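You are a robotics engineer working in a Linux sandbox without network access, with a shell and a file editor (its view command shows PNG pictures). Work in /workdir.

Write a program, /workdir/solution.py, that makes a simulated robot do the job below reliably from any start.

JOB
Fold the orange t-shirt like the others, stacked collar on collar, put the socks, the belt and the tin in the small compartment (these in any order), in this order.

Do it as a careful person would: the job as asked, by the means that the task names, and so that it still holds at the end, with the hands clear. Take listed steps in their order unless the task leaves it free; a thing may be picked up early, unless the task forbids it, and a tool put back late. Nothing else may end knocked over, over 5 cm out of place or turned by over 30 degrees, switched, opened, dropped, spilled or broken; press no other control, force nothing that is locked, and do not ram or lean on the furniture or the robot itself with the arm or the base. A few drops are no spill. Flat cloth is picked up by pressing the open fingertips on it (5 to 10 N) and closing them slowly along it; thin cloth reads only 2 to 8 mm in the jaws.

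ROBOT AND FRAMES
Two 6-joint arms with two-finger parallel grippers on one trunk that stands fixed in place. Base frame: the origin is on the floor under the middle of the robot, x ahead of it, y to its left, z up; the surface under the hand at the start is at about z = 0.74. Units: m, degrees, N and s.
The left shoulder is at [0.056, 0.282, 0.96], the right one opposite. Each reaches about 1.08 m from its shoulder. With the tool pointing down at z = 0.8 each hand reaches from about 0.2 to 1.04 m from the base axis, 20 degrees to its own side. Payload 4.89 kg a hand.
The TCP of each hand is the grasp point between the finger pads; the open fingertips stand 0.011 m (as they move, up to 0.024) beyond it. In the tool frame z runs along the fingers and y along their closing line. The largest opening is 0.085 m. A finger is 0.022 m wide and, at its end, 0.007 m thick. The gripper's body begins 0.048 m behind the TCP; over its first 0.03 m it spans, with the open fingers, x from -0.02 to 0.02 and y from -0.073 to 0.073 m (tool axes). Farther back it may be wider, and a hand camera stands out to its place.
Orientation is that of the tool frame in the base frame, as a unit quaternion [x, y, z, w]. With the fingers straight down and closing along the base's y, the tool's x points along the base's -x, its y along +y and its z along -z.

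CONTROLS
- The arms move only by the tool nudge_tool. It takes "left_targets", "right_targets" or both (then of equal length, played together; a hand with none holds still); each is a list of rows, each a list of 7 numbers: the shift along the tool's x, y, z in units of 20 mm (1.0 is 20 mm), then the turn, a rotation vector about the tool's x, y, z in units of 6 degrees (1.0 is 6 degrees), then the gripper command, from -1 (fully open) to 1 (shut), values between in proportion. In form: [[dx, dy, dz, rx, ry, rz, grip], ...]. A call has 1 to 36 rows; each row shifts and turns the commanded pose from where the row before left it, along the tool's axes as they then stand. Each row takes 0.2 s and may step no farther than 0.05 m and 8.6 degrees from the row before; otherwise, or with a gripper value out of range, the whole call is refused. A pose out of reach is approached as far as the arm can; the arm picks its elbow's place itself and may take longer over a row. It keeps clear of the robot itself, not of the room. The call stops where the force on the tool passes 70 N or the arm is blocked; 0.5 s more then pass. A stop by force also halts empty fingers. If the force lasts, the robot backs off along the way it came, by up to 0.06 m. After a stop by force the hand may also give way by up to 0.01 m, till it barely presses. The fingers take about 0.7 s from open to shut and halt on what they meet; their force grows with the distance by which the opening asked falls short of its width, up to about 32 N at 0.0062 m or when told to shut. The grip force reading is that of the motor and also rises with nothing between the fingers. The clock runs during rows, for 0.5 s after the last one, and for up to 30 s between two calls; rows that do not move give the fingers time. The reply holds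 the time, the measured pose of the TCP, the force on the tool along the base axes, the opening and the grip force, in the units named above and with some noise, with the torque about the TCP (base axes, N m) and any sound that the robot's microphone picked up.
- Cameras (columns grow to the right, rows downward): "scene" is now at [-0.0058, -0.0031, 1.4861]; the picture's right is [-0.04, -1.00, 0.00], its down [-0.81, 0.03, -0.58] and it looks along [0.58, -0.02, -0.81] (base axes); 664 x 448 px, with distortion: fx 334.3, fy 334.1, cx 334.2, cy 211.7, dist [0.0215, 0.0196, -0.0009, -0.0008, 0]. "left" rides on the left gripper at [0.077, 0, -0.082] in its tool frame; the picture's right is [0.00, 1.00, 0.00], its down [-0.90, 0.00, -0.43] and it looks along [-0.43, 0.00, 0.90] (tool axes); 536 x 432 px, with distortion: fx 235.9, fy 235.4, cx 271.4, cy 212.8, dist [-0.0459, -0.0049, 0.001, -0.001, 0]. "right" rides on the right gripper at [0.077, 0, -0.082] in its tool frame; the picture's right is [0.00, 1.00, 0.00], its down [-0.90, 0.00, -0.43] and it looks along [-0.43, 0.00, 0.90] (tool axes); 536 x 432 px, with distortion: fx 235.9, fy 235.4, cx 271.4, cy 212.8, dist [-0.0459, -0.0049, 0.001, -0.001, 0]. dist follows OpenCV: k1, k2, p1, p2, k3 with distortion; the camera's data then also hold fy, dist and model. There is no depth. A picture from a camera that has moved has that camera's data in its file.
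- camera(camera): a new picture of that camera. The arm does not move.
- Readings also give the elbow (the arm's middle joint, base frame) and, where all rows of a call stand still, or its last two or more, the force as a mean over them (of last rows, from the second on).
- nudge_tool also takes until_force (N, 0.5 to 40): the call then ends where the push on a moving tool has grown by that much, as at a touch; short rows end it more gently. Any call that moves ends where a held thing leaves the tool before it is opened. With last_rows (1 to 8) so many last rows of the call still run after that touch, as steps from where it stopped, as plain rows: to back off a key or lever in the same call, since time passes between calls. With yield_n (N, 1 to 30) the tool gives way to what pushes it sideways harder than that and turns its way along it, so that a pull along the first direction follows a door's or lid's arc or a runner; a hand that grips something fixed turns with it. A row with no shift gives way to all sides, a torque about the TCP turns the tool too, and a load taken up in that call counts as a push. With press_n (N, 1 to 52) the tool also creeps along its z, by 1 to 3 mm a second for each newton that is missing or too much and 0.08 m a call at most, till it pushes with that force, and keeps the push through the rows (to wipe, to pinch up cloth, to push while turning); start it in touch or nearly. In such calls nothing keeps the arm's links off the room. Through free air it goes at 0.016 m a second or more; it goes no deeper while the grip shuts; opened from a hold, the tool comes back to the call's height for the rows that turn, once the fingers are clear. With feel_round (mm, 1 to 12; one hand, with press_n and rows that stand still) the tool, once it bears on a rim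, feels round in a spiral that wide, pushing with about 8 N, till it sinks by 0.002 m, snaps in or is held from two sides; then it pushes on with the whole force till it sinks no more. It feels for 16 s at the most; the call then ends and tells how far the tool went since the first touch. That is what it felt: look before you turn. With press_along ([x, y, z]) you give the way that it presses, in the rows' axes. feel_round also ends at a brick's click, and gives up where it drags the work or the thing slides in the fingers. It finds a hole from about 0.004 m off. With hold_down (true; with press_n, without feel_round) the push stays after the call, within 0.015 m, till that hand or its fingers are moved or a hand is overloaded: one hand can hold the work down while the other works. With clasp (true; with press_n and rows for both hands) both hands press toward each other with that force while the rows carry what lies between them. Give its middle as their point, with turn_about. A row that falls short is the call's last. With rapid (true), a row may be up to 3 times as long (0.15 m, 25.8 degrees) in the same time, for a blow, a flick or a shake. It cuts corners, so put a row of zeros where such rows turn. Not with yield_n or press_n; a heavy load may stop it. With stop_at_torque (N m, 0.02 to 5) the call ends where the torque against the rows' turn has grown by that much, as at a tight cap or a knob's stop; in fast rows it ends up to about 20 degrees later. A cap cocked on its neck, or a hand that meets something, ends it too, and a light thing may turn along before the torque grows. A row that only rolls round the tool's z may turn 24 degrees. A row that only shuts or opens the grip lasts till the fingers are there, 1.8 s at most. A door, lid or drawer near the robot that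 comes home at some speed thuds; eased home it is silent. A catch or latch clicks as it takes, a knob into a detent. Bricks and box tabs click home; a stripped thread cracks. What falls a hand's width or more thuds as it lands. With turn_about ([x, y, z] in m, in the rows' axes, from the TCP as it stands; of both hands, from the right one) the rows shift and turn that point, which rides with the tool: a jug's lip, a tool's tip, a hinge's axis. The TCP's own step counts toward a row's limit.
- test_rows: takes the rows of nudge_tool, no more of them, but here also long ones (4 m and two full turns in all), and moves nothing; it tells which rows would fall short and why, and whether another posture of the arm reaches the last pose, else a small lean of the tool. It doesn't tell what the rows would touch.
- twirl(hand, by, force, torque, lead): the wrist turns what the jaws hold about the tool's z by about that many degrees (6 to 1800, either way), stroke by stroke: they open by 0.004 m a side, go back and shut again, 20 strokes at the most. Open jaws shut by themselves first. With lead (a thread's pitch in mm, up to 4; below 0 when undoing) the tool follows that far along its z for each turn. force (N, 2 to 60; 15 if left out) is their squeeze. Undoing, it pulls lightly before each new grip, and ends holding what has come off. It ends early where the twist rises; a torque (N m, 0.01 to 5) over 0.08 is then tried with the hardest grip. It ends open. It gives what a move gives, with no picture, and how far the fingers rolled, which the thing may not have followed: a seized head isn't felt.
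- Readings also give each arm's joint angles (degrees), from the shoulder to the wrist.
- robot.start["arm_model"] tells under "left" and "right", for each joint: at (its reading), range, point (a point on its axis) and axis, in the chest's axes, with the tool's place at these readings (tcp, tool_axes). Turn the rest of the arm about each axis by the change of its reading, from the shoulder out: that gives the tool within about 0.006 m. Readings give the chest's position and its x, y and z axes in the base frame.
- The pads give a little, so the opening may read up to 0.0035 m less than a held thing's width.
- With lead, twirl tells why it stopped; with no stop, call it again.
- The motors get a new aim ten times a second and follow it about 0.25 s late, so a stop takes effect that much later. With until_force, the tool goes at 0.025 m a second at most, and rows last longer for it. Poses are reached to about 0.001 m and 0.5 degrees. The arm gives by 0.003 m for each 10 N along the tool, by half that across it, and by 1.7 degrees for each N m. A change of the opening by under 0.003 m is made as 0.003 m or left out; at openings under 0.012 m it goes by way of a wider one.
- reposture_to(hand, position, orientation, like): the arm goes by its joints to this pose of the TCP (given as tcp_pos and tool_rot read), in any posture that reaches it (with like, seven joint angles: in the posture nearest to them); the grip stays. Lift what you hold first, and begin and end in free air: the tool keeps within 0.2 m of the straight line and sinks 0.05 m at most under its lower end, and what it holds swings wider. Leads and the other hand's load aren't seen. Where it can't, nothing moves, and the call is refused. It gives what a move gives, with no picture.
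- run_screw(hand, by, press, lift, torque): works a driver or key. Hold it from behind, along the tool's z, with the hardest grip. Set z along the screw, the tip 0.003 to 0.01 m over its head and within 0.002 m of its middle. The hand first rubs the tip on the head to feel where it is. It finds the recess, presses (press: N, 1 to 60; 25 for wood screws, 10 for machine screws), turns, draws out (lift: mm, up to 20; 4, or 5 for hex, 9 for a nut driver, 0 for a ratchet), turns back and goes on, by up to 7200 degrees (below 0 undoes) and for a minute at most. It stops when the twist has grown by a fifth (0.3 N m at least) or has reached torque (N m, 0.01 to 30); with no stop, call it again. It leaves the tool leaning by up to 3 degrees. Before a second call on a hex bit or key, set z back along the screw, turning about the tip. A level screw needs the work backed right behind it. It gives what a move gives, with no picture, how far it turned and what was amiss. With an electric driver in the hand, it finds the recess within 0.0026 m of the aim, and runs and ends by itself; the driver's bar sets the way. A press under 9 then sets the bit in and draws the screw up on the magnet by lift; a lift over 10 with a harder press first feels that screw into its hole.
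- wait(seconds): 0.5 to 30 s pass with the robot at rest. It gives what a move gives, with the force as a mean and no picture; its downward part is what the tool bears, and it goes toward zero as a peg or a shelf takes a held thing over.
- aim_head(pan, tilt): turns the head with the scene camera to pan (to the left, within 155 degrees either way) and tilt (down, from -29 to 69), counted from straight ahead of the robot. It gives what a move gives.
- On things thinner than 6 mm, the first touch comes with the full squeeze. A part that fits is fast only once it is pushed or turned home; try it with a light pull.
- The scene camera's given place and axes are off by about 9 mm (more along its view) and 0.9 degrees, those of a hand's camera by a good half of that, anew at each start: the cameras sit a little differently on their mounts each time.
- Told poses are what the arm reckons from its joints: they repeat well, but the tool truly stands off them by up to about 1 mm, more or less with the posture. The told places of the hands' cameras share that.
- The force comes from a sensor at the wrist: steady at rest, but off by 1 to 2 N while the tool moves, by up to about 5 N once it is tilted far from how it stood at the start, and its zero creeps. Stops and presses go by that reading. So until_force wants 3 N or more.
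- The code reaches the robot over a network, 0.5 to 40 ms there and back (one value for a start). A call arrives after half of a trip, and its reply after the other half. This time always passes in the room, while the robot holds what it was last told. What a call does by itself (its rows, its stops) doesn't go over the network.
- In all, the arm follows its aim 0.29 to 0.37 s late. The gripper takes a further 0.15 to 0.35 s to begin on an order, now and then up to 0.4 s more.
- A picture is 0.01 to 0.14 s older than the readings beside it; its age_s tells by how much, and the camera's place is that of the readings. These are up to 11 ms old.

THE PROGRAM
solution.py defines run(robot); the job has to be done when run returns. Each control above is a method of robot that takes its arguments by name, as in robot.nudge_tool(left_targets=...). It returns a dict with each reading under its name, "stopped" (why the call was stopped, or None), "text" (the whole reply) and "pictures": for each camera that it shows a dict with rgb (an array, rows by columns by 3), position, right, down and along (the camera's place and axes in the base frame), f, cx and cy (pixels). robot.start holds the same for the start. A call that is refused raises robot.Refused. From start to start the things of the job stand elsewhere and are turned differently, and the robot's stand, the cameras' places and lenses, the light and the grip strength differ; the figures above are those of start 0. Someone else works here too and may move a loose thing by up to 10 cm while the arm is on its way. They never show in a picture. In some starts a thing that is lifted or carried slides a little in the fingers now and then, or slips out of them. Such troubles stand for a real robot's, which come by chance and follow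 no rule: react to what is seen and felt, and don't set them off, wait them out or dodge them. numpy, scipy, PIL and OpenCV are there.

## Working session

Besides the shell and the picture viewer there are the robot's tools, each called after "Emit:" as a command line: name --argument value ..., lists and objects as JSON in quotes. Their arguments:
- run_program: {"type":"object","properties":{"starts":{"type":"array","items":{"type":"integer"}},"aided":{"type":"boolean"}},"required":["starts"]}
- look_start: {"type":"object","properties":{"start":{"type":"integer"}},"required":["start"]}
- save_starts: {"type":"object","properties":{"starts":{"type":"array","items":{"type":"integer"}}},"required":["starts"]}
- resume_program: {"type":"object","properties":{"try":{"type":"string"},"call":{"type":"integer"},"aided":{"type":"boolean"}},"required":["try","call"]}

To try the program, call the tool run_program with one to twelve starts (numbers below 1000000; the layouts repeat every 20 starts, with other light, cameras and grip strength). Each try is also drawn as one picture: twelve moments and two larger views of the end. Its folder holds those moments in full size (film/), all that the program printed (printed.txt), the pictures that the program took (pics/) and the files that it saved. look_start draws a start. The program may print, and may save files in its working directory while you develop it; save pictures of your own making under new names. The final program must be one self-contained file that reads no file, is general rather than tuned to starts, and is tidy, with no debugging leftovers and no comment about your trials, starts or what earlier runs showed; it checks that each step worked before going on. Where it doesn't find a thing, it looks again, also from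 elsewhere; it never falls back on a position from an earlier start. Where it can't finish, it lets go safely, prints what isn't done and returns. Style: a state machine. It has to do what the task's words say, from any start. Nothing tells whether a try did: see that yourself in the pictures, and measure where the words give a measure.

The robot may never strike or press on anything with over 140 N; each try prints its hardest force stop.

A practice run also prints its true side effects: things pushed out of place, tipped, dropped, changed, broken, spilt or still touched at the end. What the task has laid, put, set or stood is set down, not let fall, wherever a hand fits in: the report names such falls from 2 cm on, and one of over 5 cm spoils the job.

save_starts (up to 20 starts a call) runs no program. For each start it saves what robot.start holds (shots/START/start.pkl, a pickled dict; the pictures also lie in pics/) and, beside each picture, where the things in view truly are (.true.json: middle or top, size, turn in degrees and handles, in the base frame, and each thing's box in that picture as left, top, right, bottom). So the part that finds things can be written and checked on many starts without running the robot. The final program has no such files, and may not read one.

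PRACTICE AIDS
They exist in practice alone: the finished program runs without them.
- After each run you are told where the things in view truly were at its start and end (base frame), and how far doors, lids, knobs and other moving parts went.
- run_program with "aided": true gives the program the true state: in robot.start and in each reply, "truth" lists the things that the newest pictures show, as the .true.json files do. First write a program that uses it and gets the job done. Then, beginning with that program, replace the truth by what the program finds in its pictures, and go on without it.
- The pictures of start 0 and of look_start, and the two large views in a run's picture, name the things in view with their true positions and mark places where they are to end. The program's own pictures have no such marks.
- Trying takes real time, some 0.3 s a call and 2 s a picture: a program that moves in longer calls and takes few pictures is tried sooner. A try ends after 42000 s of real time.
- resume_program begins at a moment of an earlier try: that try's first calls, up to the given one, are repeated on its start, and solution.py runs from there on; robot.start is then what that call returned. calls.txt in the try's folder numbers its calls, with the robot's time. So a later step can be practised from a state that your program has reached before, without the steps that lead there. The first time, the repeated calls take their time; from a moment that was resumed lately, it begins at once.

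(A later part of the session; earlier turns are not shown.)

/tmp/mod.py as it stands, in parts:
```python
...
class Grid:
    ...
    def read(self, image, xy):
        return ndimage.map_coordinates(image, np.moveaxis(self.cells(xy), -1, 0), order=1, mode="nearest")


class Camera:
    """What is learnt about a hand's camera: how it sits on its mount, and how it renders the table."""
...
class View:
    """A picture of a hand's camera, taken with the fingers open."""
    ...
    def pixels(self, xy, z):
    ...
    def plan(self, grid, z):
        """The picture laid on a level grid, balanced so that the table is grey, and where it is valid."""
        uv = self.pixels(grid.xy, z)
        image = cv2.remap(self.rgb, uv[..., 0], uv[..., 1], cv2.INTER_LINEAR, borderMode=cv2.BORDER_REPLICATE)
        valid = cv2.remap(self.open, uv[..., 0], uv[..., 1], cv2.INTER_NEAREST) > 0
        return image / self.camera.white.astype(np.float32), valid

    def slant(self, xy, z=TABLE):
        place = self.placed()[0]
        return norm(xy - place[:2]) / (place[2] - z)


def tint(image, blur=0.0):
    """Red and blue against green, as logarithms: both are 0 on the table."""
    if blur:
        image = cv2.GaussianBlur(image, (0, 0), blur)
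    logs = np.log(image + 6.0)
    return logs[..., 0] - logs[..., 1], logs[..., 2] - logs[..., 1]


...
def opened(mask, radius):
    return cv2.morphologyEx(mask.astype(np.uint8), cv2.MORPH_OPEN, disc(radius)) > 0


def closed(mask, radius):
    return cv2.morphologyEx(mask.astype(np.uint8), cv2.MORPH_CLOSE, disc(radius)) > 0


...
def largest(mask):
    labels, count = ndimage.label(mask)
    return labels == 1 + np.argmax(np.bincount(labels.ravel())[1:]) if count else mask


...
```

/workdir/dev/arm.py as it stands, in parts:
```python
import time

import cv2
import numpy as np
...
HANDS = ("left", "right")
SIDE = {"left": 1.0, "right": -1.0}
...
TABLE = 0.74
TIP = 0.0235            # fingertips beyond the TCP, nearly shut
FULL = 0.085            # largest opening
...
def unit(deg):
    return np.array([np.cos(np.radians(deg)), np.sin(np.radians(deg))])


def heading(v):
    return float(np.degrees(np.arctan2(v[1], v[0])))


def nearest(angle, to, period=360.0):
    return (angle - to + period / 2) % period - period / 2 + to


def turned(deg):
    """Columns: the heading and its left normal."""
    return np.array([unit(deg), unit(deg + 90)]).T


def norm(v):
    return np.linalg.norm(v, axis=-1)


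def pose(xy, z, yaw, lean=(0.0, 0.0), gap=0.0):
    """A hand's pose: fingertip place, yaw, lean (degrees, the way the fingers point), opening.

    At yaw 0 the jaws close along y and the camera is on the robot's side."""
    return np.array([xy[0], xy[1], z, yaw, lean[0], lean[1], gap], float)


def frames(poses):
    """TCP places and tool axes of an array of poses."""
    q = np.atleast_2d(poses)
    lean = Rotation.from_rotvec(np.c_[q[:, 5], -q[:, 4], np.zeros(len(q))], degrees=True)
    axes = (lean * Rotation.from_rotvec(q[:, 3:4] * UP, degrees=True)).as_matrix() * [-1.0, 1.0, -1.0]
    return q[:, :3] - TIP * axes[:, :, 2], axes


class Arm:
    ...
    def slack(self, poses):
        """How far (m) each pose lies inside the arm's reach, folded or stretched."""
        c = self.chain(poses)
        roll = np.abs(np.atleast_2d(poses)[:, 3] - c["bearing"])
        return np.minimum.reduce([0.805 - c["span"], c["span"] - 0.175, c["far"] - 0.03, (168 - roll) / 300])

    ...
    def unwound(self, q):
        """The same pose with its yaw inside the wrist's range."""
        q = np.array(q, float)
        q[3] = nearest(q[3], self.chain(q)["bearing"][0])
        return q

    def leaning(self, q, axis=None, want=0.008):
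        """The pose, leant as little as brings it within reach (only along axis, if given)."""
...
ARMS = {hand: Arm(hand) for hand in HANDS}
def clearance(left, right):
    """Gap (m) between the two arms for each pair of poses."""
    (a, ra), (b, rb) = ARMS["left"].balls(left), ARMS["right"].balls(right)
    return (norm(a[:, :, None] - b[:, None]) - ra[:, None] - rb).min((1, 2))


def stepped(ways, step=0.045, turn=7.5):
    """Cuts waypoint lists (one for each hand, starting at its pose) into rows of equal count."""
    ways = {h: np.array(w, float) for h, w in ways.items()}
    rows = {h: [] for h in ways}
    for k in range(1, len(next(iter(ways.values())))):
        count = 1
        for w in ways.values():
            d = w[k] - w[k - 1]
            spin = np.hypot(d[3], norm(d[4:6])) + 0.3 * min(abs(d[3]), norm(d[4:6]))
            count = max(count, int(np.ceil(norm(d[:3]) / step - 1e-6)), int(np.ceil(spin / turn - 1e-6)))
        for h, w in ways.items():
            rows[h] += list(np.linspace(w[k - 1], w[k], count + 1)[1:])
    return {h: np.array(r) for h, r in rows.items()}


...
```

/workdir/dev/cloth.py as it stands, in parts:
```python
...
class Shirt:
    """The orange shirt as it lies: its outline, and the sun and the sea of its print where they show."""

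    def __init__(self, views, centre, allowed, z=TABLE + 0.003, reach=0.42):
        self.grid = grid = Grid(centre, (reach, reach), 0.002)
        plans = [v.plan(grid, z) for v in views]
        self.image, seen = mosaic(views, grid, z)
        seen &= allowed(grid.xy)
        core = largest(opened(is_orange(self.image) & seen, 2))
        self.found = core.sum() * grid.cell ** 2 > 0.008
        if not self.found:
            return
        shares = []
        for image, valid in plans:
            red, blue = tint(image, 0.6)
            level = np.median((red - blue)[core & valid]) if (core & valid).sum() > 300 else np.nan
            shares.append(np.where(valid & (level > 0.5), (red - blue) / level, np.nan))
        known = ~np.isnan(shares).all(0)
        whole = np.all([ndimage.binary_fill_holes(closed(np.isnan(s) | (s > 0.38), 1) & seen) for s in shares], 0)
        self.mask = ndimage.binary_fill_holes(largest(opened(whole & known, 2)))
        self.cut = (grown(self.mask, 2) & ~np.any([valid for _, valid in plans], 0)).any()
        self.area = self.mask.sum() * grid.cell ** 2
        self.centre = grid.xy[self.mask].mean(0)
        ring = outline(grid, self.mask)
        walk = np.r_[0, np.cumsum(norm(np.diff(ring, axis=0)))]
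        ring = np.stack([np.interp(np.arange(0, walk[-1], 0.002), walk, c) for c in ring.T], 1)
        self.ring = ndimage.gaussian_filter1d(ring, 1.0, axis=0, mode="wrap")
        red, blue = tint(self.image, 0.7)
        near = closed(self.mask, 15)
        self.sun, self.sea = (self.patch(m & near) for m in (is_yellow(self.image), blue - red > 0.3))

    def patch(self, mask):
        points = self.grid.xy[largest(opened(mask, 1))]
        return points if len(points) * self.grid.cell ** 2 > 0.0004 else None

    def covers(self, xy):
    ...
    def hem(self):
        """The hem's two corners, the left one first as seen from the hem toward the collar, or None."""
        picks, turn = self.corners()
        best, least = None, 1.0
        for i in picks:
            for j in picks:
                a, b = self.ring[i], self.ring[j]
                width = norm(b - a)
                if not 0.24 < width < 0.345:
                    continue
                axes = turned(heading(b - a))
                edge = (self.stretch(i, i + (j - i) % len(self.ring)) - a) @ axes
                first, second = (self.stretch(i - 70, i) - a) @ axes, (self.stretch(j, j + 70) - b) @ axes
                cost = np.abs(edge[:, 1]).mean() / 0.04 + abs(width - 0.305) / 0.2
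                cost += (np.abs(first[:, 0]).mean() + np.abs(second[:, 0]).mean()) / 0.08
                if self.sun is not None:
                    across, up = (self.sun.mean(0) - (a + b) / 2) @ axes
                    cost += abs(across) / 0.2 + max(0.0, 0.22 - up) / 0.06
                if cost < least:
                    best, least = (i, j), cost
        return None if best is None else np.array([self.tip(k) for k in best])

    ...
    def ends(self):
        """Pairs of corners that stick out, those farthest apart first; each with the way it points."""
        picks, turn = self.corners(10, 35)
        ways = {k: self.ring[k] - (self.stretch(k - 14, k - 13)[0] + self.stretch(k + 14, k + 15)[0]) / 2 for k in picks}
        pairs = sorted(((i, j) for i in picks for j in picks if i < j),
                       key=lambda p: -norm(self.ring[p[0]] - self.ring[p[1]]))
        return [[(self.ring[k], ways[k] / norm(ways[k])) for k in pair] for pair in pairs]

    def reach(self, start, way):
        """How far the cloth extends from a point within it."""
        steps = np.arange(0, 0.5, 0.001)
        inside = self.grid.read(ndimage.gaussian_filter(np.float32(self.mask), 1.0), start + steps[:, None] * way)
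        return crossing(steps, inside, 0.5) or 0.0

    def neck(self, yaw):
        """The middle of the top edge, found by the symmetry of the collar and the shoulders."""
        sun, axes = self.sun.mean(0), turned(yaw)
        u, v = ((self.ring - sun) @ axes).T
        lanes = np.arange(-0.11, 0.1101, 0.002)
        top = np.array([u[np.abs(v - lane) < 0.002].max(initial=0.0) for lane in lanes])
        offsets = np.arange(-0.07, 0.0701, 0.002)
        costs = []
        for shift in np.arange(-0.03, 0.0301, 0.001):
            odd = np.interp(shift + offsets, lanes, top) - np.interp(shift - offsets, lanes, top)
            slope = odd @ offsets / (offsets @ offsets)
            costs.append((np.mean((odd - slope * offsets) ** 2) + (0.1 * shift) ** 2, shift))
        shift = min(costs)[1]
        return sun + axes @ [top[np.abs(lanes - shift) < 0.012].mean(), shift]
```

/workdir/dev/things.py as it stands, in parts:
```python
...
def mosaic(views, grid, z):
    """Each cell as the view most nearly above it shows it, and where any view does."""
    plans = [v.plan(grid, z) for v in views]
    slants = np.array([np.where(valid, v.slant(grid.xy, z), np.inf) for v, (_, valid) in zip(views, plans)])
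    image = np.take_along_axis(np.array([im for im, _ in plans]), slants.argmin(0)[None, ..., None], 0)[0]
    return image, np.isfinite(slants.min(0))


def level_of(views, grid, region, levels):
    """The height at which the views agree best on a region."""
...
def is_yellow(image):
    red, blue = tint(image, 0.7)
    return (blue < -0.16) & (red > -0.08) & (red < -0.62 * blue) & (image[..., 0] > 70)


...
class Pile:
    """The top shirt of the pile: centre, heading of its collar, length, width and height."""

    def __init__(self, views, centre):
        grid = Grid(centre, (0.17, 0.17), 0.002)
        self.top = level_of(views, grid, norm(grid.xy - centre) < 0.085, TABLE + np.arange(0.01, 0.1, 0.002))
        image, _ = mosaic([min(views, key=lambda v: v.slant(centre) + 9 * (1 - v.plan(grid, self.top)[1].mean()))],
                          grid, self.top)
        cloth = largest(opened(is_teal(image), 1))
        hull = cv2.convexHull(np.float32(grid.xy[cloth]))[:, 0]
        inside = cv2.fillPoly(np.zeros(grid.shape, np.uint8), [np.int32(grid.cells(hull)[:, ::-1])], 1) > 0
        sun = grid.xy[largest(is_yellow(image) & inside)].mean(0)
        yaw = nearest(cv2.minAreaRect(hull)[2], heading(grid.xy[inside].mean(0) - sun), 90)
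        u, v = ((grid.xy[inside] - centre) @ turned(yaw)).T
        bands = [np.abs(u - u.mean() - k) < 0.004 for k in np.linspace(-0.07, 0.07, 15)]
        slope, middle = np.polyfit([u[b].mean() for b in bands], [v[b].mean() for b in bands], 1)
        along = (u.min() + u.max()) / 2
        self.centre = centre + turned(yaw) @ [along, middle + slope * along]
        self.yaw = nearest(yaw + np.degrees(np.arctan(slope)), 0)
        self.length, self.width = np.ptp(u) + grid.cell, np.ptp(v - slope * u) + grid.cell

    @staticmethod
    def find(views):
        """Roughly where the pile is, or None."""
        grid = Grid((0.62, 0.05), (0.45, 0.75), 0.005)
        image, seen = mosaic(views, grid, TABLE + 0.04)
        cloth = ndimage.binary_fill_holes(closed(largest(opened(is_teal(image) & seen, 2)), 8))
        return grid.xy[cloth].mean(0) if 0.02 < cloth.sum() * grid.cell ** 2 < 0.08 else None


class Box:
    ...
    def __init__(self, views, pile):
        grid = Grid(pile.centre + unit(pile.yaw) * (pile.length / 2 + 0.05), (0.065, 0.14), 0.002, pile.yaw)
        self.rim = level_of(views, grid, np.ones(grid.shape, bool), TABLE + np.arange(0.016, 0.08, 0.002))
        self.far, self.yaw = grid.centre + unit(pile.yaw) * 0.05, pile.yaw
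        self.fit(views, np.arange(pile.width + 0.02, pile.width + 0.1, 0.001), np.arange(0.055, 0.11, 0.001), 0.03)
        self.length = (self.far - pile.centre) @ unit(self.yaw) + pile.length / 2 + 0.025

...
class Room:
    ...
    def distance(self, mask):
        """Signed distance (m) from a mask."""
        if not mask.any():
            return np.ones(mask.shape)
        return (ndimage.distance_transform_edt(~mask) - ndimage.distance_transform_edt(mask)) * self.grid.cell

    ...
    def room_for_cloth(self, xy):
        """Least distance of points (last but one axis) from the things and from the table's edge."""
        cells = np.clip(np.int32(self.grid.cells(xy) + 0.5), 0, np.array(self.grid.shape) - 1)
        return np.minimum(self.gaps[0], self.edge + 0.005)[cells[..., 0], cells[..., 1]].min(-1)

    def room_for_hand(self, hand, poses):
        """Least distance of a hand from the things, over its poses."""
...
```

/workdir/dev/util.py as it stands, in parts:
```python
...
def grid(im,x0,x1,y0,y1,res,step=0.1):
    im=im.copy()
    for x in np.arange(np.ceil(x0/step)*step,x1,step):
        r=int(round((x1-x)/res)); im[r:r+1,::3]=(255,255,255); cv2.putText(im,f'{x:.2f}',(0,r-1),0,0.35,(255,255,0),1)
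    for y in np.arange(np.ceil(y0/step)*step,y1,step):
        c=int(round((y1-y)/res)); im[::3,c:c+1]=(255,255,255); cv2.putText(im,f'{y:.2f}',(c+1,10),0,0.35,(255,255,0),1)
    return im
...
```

```bash
cd /workdir/dev; python3 - <<'E'
s=open('arm.py').read()
a=s.index('def stepped'); 
s=s[:a]+'''def stepped(path, step=0.045, turn=7.5):
    """Cuts a path, a list of stances {hand: pose}, into rows for each hand; its first stance is left out."""
    rows = {hand: [] for hand in path[0]}
    for before, after in zip(path, path[1:]):
        moves = np.abs([after[hand] - before[hand] for hand in rows])
        tilt = norm(moves[:, 4:6])
        spin = np.hypot(moves[:, 3], tilt) + 0.3 * np.minimum(moves[:, 3], tilt)
        count = int(np.ceil(max(norm(moves[:, :3]).max() / step, spin.max() / turn, 0.5)))
        for hand in rows:
            rows[hand] += list(np.linspace(before[hand], after[hand], count + 1)[1:])
    return {hand: np.array(r) for hand, r in rows.items()}


def margin(rows, room=None):
    """Least room (m) to the limits of reach, between the arms and to the things, over rows for both hands."""
    gaps = [ARMS[hand].slack(rows[hand]).min() + 0.01 for hand in HANDS]
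    if room:
        gaps += [room.room_for_hand(hand, rows[hand]) + 0.005 for hand in HANDS]
    return min(clearance(rows["left"], rows["right"]).min(), *gaps)
'''
s=s.replace('''def frames(poses):''','''def moved(q, rise=0.0, shift=(0.0, 0.0), gap=None):
    return np.r_[q[:2] + shift, q[2] + rise, q[3:6], q[6] if gap is None else gap]


def frames(poses):''')
s=s.replace('import time\n\n','from collections import Counter\nfrom enum import Enum, auto\n\n')
open('arm.py','w').write(s)

s=open('cloth.py').read()
s=s.replace('''        red, blue = tint(self.image, 0.7)
        near = closed(self.mask, 15)
        self.sun, self.sea = (self.patch(m & near) for m in (is_yellow(self.image), blue - red > 0.3))

    def patch(self, mask):
        points = self.grid.xy[largest(opened(mask, 1))]
        return points if len(points) * self.grid.cell ** 2 > 0.0004 else None
''','''        sun = grid.xy[largest(opened(is_yellow(self.image) & closed(self.mask, 15), 1))]
        self.sun = sun.mean(0) if len(sun) * grid.cell ** 2 > 0.0004 else None
''').replace('self.sun.mean(0)','self.sun').replace('and the sun and the sea of its print where they show','and the sun of its print where that shows')
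s=s.replace('''        pairs = sorted(((i, j) for i in picks for j in picks if i < j),
                       key=lambda p: -norm(self.ring[p[0]] - self.ring[p[1]]))''','''        pairs = sorted(((i, j) for i in picks for j in picks if i < j),
                       key=lambda p: -norm(self.ring[p[0]] - self.ring[p[1]]) - 0.0004 * np.minimum(turn[[*p]], 75).sum())''')
s=s.replace('"""Pairs of corners that stick out, those farthest apart first; each with the way it points."""','"""Pairs of corners, the sharpest and farthest apart first; each corner with the way it points."""')
s=s.replace('''    def neck(self, yaw):''','''    def extents(self, origin, yaw, side, stations):
        """How far the cloth extends to one side of a line, at stations along it."""
        return np.array([self.reach(origin + u * unit(yaw), side * unit(yaw + 90)) for u in stations])

    def neck(self, yaw):''')
s+='''

def straight(stations, values):
    """A line through values that pays no heed to a few strays: its coefficients, slope first."""
    return least_squares(lambda c: np.polyval(c, stations) - values, [0.0, np.median(values)],
                         loss="soft_l1", f_scale=0.002).x


def shows_print(view, left, right):
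    """Whether the shirt that hangs between two points shows anything on its chest that isn't orange."""
    across, drop = np.meshgrid(np.linspace(0.2, 0.8, 90), np.linspace(-0.01, 0.22, 80))
    points = left + across[..., None] * (right - left)
    uv = view.pixels(points[..., :2], points[..., 2:] - drop[..., None])
    red, blue = tint(cv2.remap(view.rgb, uv[..., 0], uv[..., 1], cv2.INTER_LINEAR), 0.8)
    warmth = (red - blue) / max(np.percentile(red - blue, 70), 0.3)
    cloth = warmth > 0.6
    within = (np.cumsum(cloth, 1) > 3) & (np.cumsum(cloth[:, ::-1], 1)[:, ::-1] > 3) & (np.cumsum(cloth[::-1], 0)[::-1] > 12)
    return ((warmth < 0.15) & within).mean()
'''
open('cloth.py','w').write(s)

s=open('things.py').read()
s=s.replace('''    """The top shirt of the pile: centre, heading of its collar, length, width and height."""
''','''    """The top shirt of the pile: centre, heading of its collar, length, width and height."""
    ROUNDING = 0.008        # how far its rounded edges and its highest crease stand beyond what is seen
''')
s=s.replace('''        self.top = level_of(views, grid, norm(grid.xy - centre) < 0.085, TABLE + np.arange(0.01, 0.1, 0.002))
        image, _ = mosaic([min(views, key=lambda v: v.slant(centre) + 9 * (1 - v.plan(grid, self.top)[1].mean()))],
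                          grid, self.top)
''','''        level = level_of(views, grid, norm(grid.xy - centre) < 0.085, TABLE + np.arange(0.01, 0.1, 0.002))
        image, _ = min(views, key=lambda v: v.slant(centre) + 9 * (1 - v.plan(grid, level)[1].mean())).plan(grid, level)
''')
s=s.replace('''        self.length, self.width = np.ptp(u) + grid.cell, np.ptp(v - slope * u) + grid.cell
''','''        self.length, self.width = np.array([np.ptp(u), np.ptp(v - slope * u)]) + grid.cell + self.ROUNDING
        self.top = level + self.ROUNDING
''')
s=s.replace('(pile.length / 2 + 0.05)','(pile.length / 2 + 0.046)').replace('np.arange(pile.width + 0.02, pile.width + 0.1, 0.001)','np.arange(pile.width + 0.012, pile.width + 0.09, 0.001)').replace('pile.length / 2 + 0.025','pile.length / 2 + 0.021')
open('things.py','w').write(s)
E
cat > body.py <<'E'


# ---------------------------------------------------------------- the robot

class Trouble(Exception):
    """A step did not go as planned."""


PARKED = {hand: pose((0.45, 0.3 * SIDE[hand]), 1.06, 0, gap=FULL) for hand in HANDS}


class Body:
    """Moves the two arms through poses, and takes pictures."""
    CRUISE = TABLE + 0.17

    def __init__(self, robot):
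        self.robot, self.reading = robot, robot.start
        self.cameras = {name: Camera() for name in HANDS + ("scene",)}
        self.gaps = {hand: self.width(hand) for hand in HANDS}
        self.room = None

    def call(self, control, **arguments):
        try:
            reply = getattr(self.robot, control)(**arguments)
        except self.robot.Refused as refusal:
            raise Trouble(f"a move was refused: {refusal}") from refusal
        if "left_tcp_pos" in reply:
            self.reading = reply
        return reply

    def width(self, hand):
        return self.reading[f"{hand}_grip_width"]

    def force(self, hand):
        return np.array(self.reading[f"{hand}_wrist_force"], float)

    def frame(self, hand):
        axes = Rotation.from_quat(self.reading[f"{hand}_tool_rot"]).as_matrix()
        return np.array(self.reading[f"{hand}_tcp_pos"], float), axes

    def at(self, hand):
        tcp, axes = self.frame(hand)
        way = axes[:, 2]
        lean = unit(heading(way)) * np.degrees(np.arccos(np.clip(-way[2], -1, 1)))
        upright = Rotation.from_rotvec([-lean[1], lean[0], 0], degrees=True).apply(-axes[:, 0])
        tip = tcp + TIP * way
        return ARMS[hand].unwound(pose(tip, tip[2], heading(upright), lean, self.gaps[hand]))

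    def stance(self, hands=HANDS):
        return {hand: self.at(hand) for hand in hands}

    def holds(self, hand):
        return self.gaps[hand] == 0 and self.width(hand) > 0.0012

    def targets(self, hand, poses):
        """Poses as the rows of nudge_tool; the first starts where a pressing arm was told to be."""
        places, axes = frames(poses)
        tcp, now = self.frame(hand)
        tcp += now[:, 2] * 0.0003 * max(0.0, -self.force(hand) @ now[:, 2] - 2)
        axes = np.concatenate([[now], axes])
        shifts = np.einsum("nij,ni->nj", axes[:-1], np.diff(np.vstack([tcp, places]), axis=0))
        turns = Rotation.from_matrix(axes[:-1].transpose(0, 2, 1) @ axes[1:]).as_rotvec(degrees=True)
        return np.c_[shifts / 0.02, turns / 6, np.clip(1 - 2 * poses[:, 6] / FULL, -1, 1)].tolist()

    def follow(self, path, step=0.045, turn=7.5, **options):
        """Goes through the stances of a path. Returns whether it got to the end with nothing in the way."""
        rows = stepped([self.stance(path[0])] + path, step, turn)
        for first in range(0, len(next(iter(rows.values()))), 36):
            part = {hand: r[first:first + 36] for hand, r in rows.items()}
            reply = self.call("nudge_tool", **{f"{h}_targets": self.targets(h, r) for h, r in part.items()}, **options)
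            self.gaps.update({hand: r[-1, 6] for hand, r in part.items()})
            if reply.get("stopped"):
                if "until_force" in options and "left the tool" not in reply["stopped"]:
                    return False
                raise Trouble(reply["stopped"])
            if any(norm(self.at(hand)[:3] - r[-1, :3]) > 0.025 for hand, r in part.items()):
                raise Trouble("an arm fell short")
        return True

    def travel(self, goals):
        """Takes empty hands to poses: together where the arms stay clear, else in turn."""
        there = {**self.stance(), **goals}
        here = {hand: moved(self.at(hand), gap=there[hand][6]) for hand in HANDS}
        start, end = ({h: ARMS[h].leaning(moved(q, max(0.0, self.CRUISE - q[2]))) for h, q in s.items()}
                      for s in (here, there))
        vias = [[], *([{**start, h: end[h]}] for h in HANDS), [PARKED],
                *([{**start, h: PARKED[h]}, {**end, h: PARKED[h]}] for h in HANDS)]
        routes = [[there]] + [[start, *via, end, there] for via in vias]
        need = min(0.02, *(margin(stepped([s, s]), self.room) for s in (here, there))) - 0.004
        route = max(routes, key=lambda r: min(need, margin(stepped([here] + r, 0.03, 10), self.room)))
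        self.gaps.update({hand: q[6] for hand, q in here.items()})
        self.follow(route, 0.07, 16, rapid=True)

    def view(self, camera):
        return View(self.call("camera", camera=camera)["pictures"][camera], self.cameras[camera])

    def look(self, stance, hands=None):
        """Pictures from a stance, with the fingers wide open."""
        hands = hands or list(stance)
        self.travel({hand: ARMS[hand].leaning(moved(q, gap=FULL)) for hand, q in stance.items()})
        if min(self.width(hand) for hand in hands) < FULL - 0.004:
            self.call("wait", seconds=0.5)
        return [self.view(hand) for hand in hands]

    def pinch(self, grips, thick):
        """Presses the open fingertips on cloth and shuts them. Returns how thick each pinch is."""
        self.travel(lifted(grips, 0.09))
        self.follow([lifted(grips, thick + rise) for rise in (0.02, 0.004)])
        self.follow([lifted(grips, thick + rise) for rise in (0.001, -0.001, -0.001)] + [lifted(grips, thick - 0.001, 0.0)],
                    press_n=PRESS)
        return [self.width(hand) for hand in grips]

    def release(self, away, gap=0.03, unlean=0.0):
        """Opens the fingers on cloth and draws them out of it, up and each its own way."""
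        now = self.stance(away)
        path = [lifted(now, 0.0, gap)]
        for rise, out, part in ((0.004, 0.004, 0), (0.015, 0.015, 0), (0.045, 0.03, 0.5), (0.085, 0.03, 1)):
            keep = np.r_[np.ones(4), np.full(2, 1 - unlean * part), 1]
            path.append({h: ARMS[h].leaning(moved(q, rise, away[h] * out, gap) * keep) for h, q in now.items()})
        self.follow(path)
E
cat > moves.py <<'E'


# ---------------------------------------------------------------- ways to move cloth

PINCH, PRESS = 0.036, 6             # opening before a pinch (m), and the push on the cloth (N)
LENGTH, WIDTH = 0.41, 0.32          # the shirt's body as it lies flat
SLEEVE_SPAN = 0.38                  # between the hands, when they hold it by the sleeves' ends
HEM_INSET = 0.018, 0.02             # a pinch at a hem corner: in from the hem, in from the side
FOLD_LINE = 0.086, 0.092            # a side fold's distance from the middle: at the shoulder, at the hem
FOLD_RISE, FOLD_TILT, FOLD_DRAG = 0.17, 20, (0.02, 0.007)
HALF_INSET, HALF_GAP = 0.016, 0.04  # the pinch for the half fold: in from the strip's edges, and its opening
GATHER = 0.015                      # how much of the cloth's length a pinch takes up on either side


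def lifted(stance, rise, gap=None):
    return {hand: moved(q, rise, gap=gap) for hand, q in stance.items()}


def reachable(stance):
    return {hand: ARMS[hand].leaning(q) for hand, q in stance.items()}


def grip_at(hand, xy, yaw, gap=PINCH, z=TABLE):
    """A pose for a pinch; it leans only across the jaws, so that both fingertips touch."""
    return ARMS[hand].leaning(ARMS[hand].unwound(pose(xy, z, yaw, gap=gap)), unit(yaw))


def pair(middle, facing, span, z, twists=(0, 0), lean=(0.0, 0.0)):
    """Both hands side by side, shut; each is turned from the way they face by its twist."""
    return reachable({hand: pose(middle + SIDE[hand] * span / 2 * unit(facing + 90), z, facing + twist, lean)
                      for hand, twist in zip(HANDS, twists)})


def bearings(stance):
    """The middle between the hands, the way they face and their distance."""
    left, right = (stance[hand][:2] for hand in HANDS)
    return (left + right) / 2, nearest(heading(left - right) - 90, 0), norm(left - right)


def swing(start, goal):
    """Stances that lead both hands from one stance to another, the line between them turning evenly."""
    (m0, f0, s0), (m1, f1, s1) = bearings(start), bearings(goal)
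    path = []
    for k in np.linspace(0, 1, 3 + int(abs(f1 - f0) / 25))[1:-1]:
        stance = {hand: start[hand] + k * (goal[hand] - start[hand]) for hand in HANDS}
        for hand, q in stance.items():
            q[:2] = m0 + k * (m1 - m0) + SIDE[hand] * (s0 + k * (s1 - s0)) / 2 * unit(f0 + k * (f1 - f0) + 90)
        path.append(reachable(stance))
    return path + [goal]


def end_grips(ends, centre):
    """Pinches on two corners that stick out of a heap, the jaws closing toward its middle."""
    ends = sorted(ends, key=lambda end: -end[0][1])
    facing = heading(ends[0][0] - ends[1][0]) - 90
    grips = {}
    for hand, (tip, way) in zip(HANDS, ends):
        out = (tip - centre) / norm(tip - centre)
        grips[hand] = grip_at(hand, tip - 0.026 * (way + out) / norm(way + out), nearest(heading(out) - 90, facing, 180))
    return grips


def sleeve_lay(centre, yaw, backward):
    """From hanging by the sleeves to lying with the collar toward yaw."""
    facing = nearest(yaw + 180 * backward, 0)
    return [pair(centre + unit(yaw) * along, facing, span, TABLE + high)
            for along, high, span in ((-0.16, 0.33, SLEEVE_SPAN - 0.01), (-0.15, 0.29, SLEEVE_SPAN), (0.13, 0.015, SLEEVE_SPAN))]


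def hem_grips(corners, swapped=False, deeper=0.0):
    """Pinches on the hem's corners, the jaws closing across the hem; and the hands' twists."""
    up = unit(heading(corners[1] - corners[0]) + 90)
    left, right = corners[::-1] if swapped else corners
    facing = nearest(heading(left - right) - 90, 0)
    twists = (90, 90) if facing < -50 else (-90, -90) if facing > 50 else (-90, 90)
    return {hand: grip_at(hand, corner + up * (HEM_INSET[0] + deeper) - SIDE[hand] * unit(facing + 90) * HEM_INSET[1],
                          facing + twist) for hand, corner, twist in zip(HANDS, (left, right), twists)}, twists


def hem_lay(centre, yaw, backward, twists):
    """From hanging by the hem to lying with the collar toward yaw: the collar lands first."""
    facing, way = nearest(yaw + 180 * backward, 0), unit(yaw)
    return [pair(centre + way * along, facing, WIDTH - 2 * HEM_INSET[1], TABLE + high, twists, way * lean)
            for along, high, lean in ((0.24, 0.45, 25), (0.22, 0.39, 25), (-0.14, 0.04, 15), (-0.19, 0.01, 10))]


def side_fold(shoulder, hem, side, far, drag):
    """Pinches on a fold line, the way up and inward till the flap hangs, and the way back that lays it under."""
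    yaw = heading(shoulder - hem)
    out = unit(yaw + 90 * side)
    grips = {hand: grip_at(hand, shoulder if hand == far else hem, yaw) for hand in HANDS}

    def stance(rise, inward, tilt=0.0):
        return reachable({hand: moved(q, rise, unit(yaw) * (0.002 if hand == far else -0.002) - out * (GATHER + inward), 0.0)
                          - pose((0, 0), 0, 0, out * tilt * FOLD_TILT) for hand, q in grips.items()})

    up = [stance(0.03, 0.012), stance(0.6 * FOLD_RISE, 0.42 * FOLD_RISE)] + [stance(FOLD_RISE, 0.8 * FOLD_RISE)] * 3
    down = [stance(0.5 * FOLD_RISE, 0.35 * FOLD_RISE, 0.4), stance(0.03, 0.012 - drag, 0.8), stance(0.012, -drag, 1.0)]
    return grips, up, down


def half_grips(middle, yaw, width):
    """Pinches on both edges of the strip, the jaws closing along it."""
    span = max(width - 2 * HALF_INSET, 0.14)
    return {hand: grip_at(hand, middle + SIDE[hand] * span / 2 * unit(yaw + 90), yaw - 90 * SIDE[hand], HALF_GAP)
            for hand in HANDS}


def half_lay(pile, span, upper):
    """From hanging double over the pile's collar to lying on it; upper is the length from the pinch to the collar."""
    way, end = unit(pile.yaw), pile.length / 2 - (upper - GATHER)

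    def stance(along, high, lean=0):
        return pair(pile.centre + way * along, pile.yaw, span, pile.top + high, (-90, 90), way * lean)

    lean = next((a for a in (15, 0, -12, -22) if norm(stance(end, 0.016, a)["left"][4:6] - way * a) < 1), -30)
    return [stance(0.125, upper + 0.03), stance(0.11, upper - 0.015), stance(end + 0.02, 0.04, 0.8 * lean), stance(end, 0.016, lean)]


# ---------------------------------------------------------------- where to lay it

def footprint(*half):
    """Points all over a shape that is the same on both sides, given by the corners of one."""
    corners = np.vstack([half, np.array(half)[::-1] * [1, -1]])
    rim = np.vstack([np.linspace(a, b, int(norm(b - a) / 0.02) + 1, endpoint=False)
                     for a, b in zip(corners, np.roll(corners, -1, 0))])
    return np.vstack([rim, rim[::2] / 2])


BY_SLEEVES = footprint((-0.18, 0.18), (0.08, 0.17), (0.1, 0.21), (0.14, 0.21))
BY_HEM = footprint((-0.23, 0.165), (0.04, 0.16), (0.05, 0.19), (0.15, 0.19), (0.19, 0.155), (0.22, 0.06))


def strain(room, *paths):
    """How awkward paths are: 0 when the hands stay fairly upright and well clear of all limits."""
    worst = 0.0
    for path in paths:
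        rows = stepped(path[:1] + path, 0.08, 25)
        lean = max(norm(r[:, 4:6]).max() for r in rows.values())
        worst = max(worst, 3 * max(0.0, 0.012 - margin(rows, room)) + 0.0005 * max(0.0, lean - 27))
    return worst


def best_place(room, shape, yaws, cost):
    """The centre and the heading at which a shape lies most clear of things, less what that costs the arms."""
    options = []
    for yaw in yaws:
        for x in np.arange(0.36, 0.8, 0.02):
            spots = np.c_[np.full(71, x), np.linspace(-0.35, 0.35, 71)]
            clear = room.room_for_cloth(spots[:, None] + shape @ turned(yaw).T)
            options.append((min(clear.max(), 0.025) + 0.1 * clear.max(), spots[clear.argmax()], yaw))
    best = (-np.inf, None, None)
    for clear, centre, yaw in sorted(options, key=lambda option: -option[0])[:70]:
        if clear > best[0]:
            best = max(best, (clear - cost(centre, yaw), centre, yaw), key=lambda option: option[0])
    return best[1:]


def headings(backward):
    return [s * a for s in (1, -1) for a in (75, 82, 90, 98)] if backward else range(-20, 36, 5)


def best_side_fold(room, shoulder, hem, side, drag):
    """The side fold with the handier of the two arms at the shoulder, and its strain."""
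    folds = [side_fold(shoulder, hem, side, far, drag) for far in HANDS]
    costs = [strain(room, [grips] + up + down) + 0.0008 * max(norm(q[4:6]) for q in grips.values()) for grips, up, down in folds]
    return folds[np.argmin(costs)], min(costs)


def plan_sleeve_lay(room, backward):
    def cost(centre, yaw):
        corners = centre + np.array([[-0.15, 0.15], [-0.15, -0.15]]) @ turned(yaw).T
        return strain(room, sleeve_lay(centre, yaw, backward), [hem_grips(corners)[0]])
    centre, yaw = best_place(room, BY_SLEEVES, headings(backward), cost)
    return centre, sleeve_lay(centre, yaw, backward)


def plan_hem_lay(room, backward, twists):
    def cost(centre, yaw):
        total = strain(room, hem_lay(centre, yaw, backward, twists))
        for side in () if backward else (1, -1):
            shoulder, hem = centre + np.array([[0.175, side * FOLD_LINE[0]], [-0.2, side * FOLD_LINE[1]]]) @ turned(yaw).T
            total += best_side_fold(room, shoulder, hem, side, FOLD_DRAG[0])[1] / 2
        return total
    centre, yaw = best_place(room, BY_HEM, headings(backward), cost)
    return centre, yaw, hem_lay(centre, yaw, backward, twists)
E
```

```text
(no output)
```

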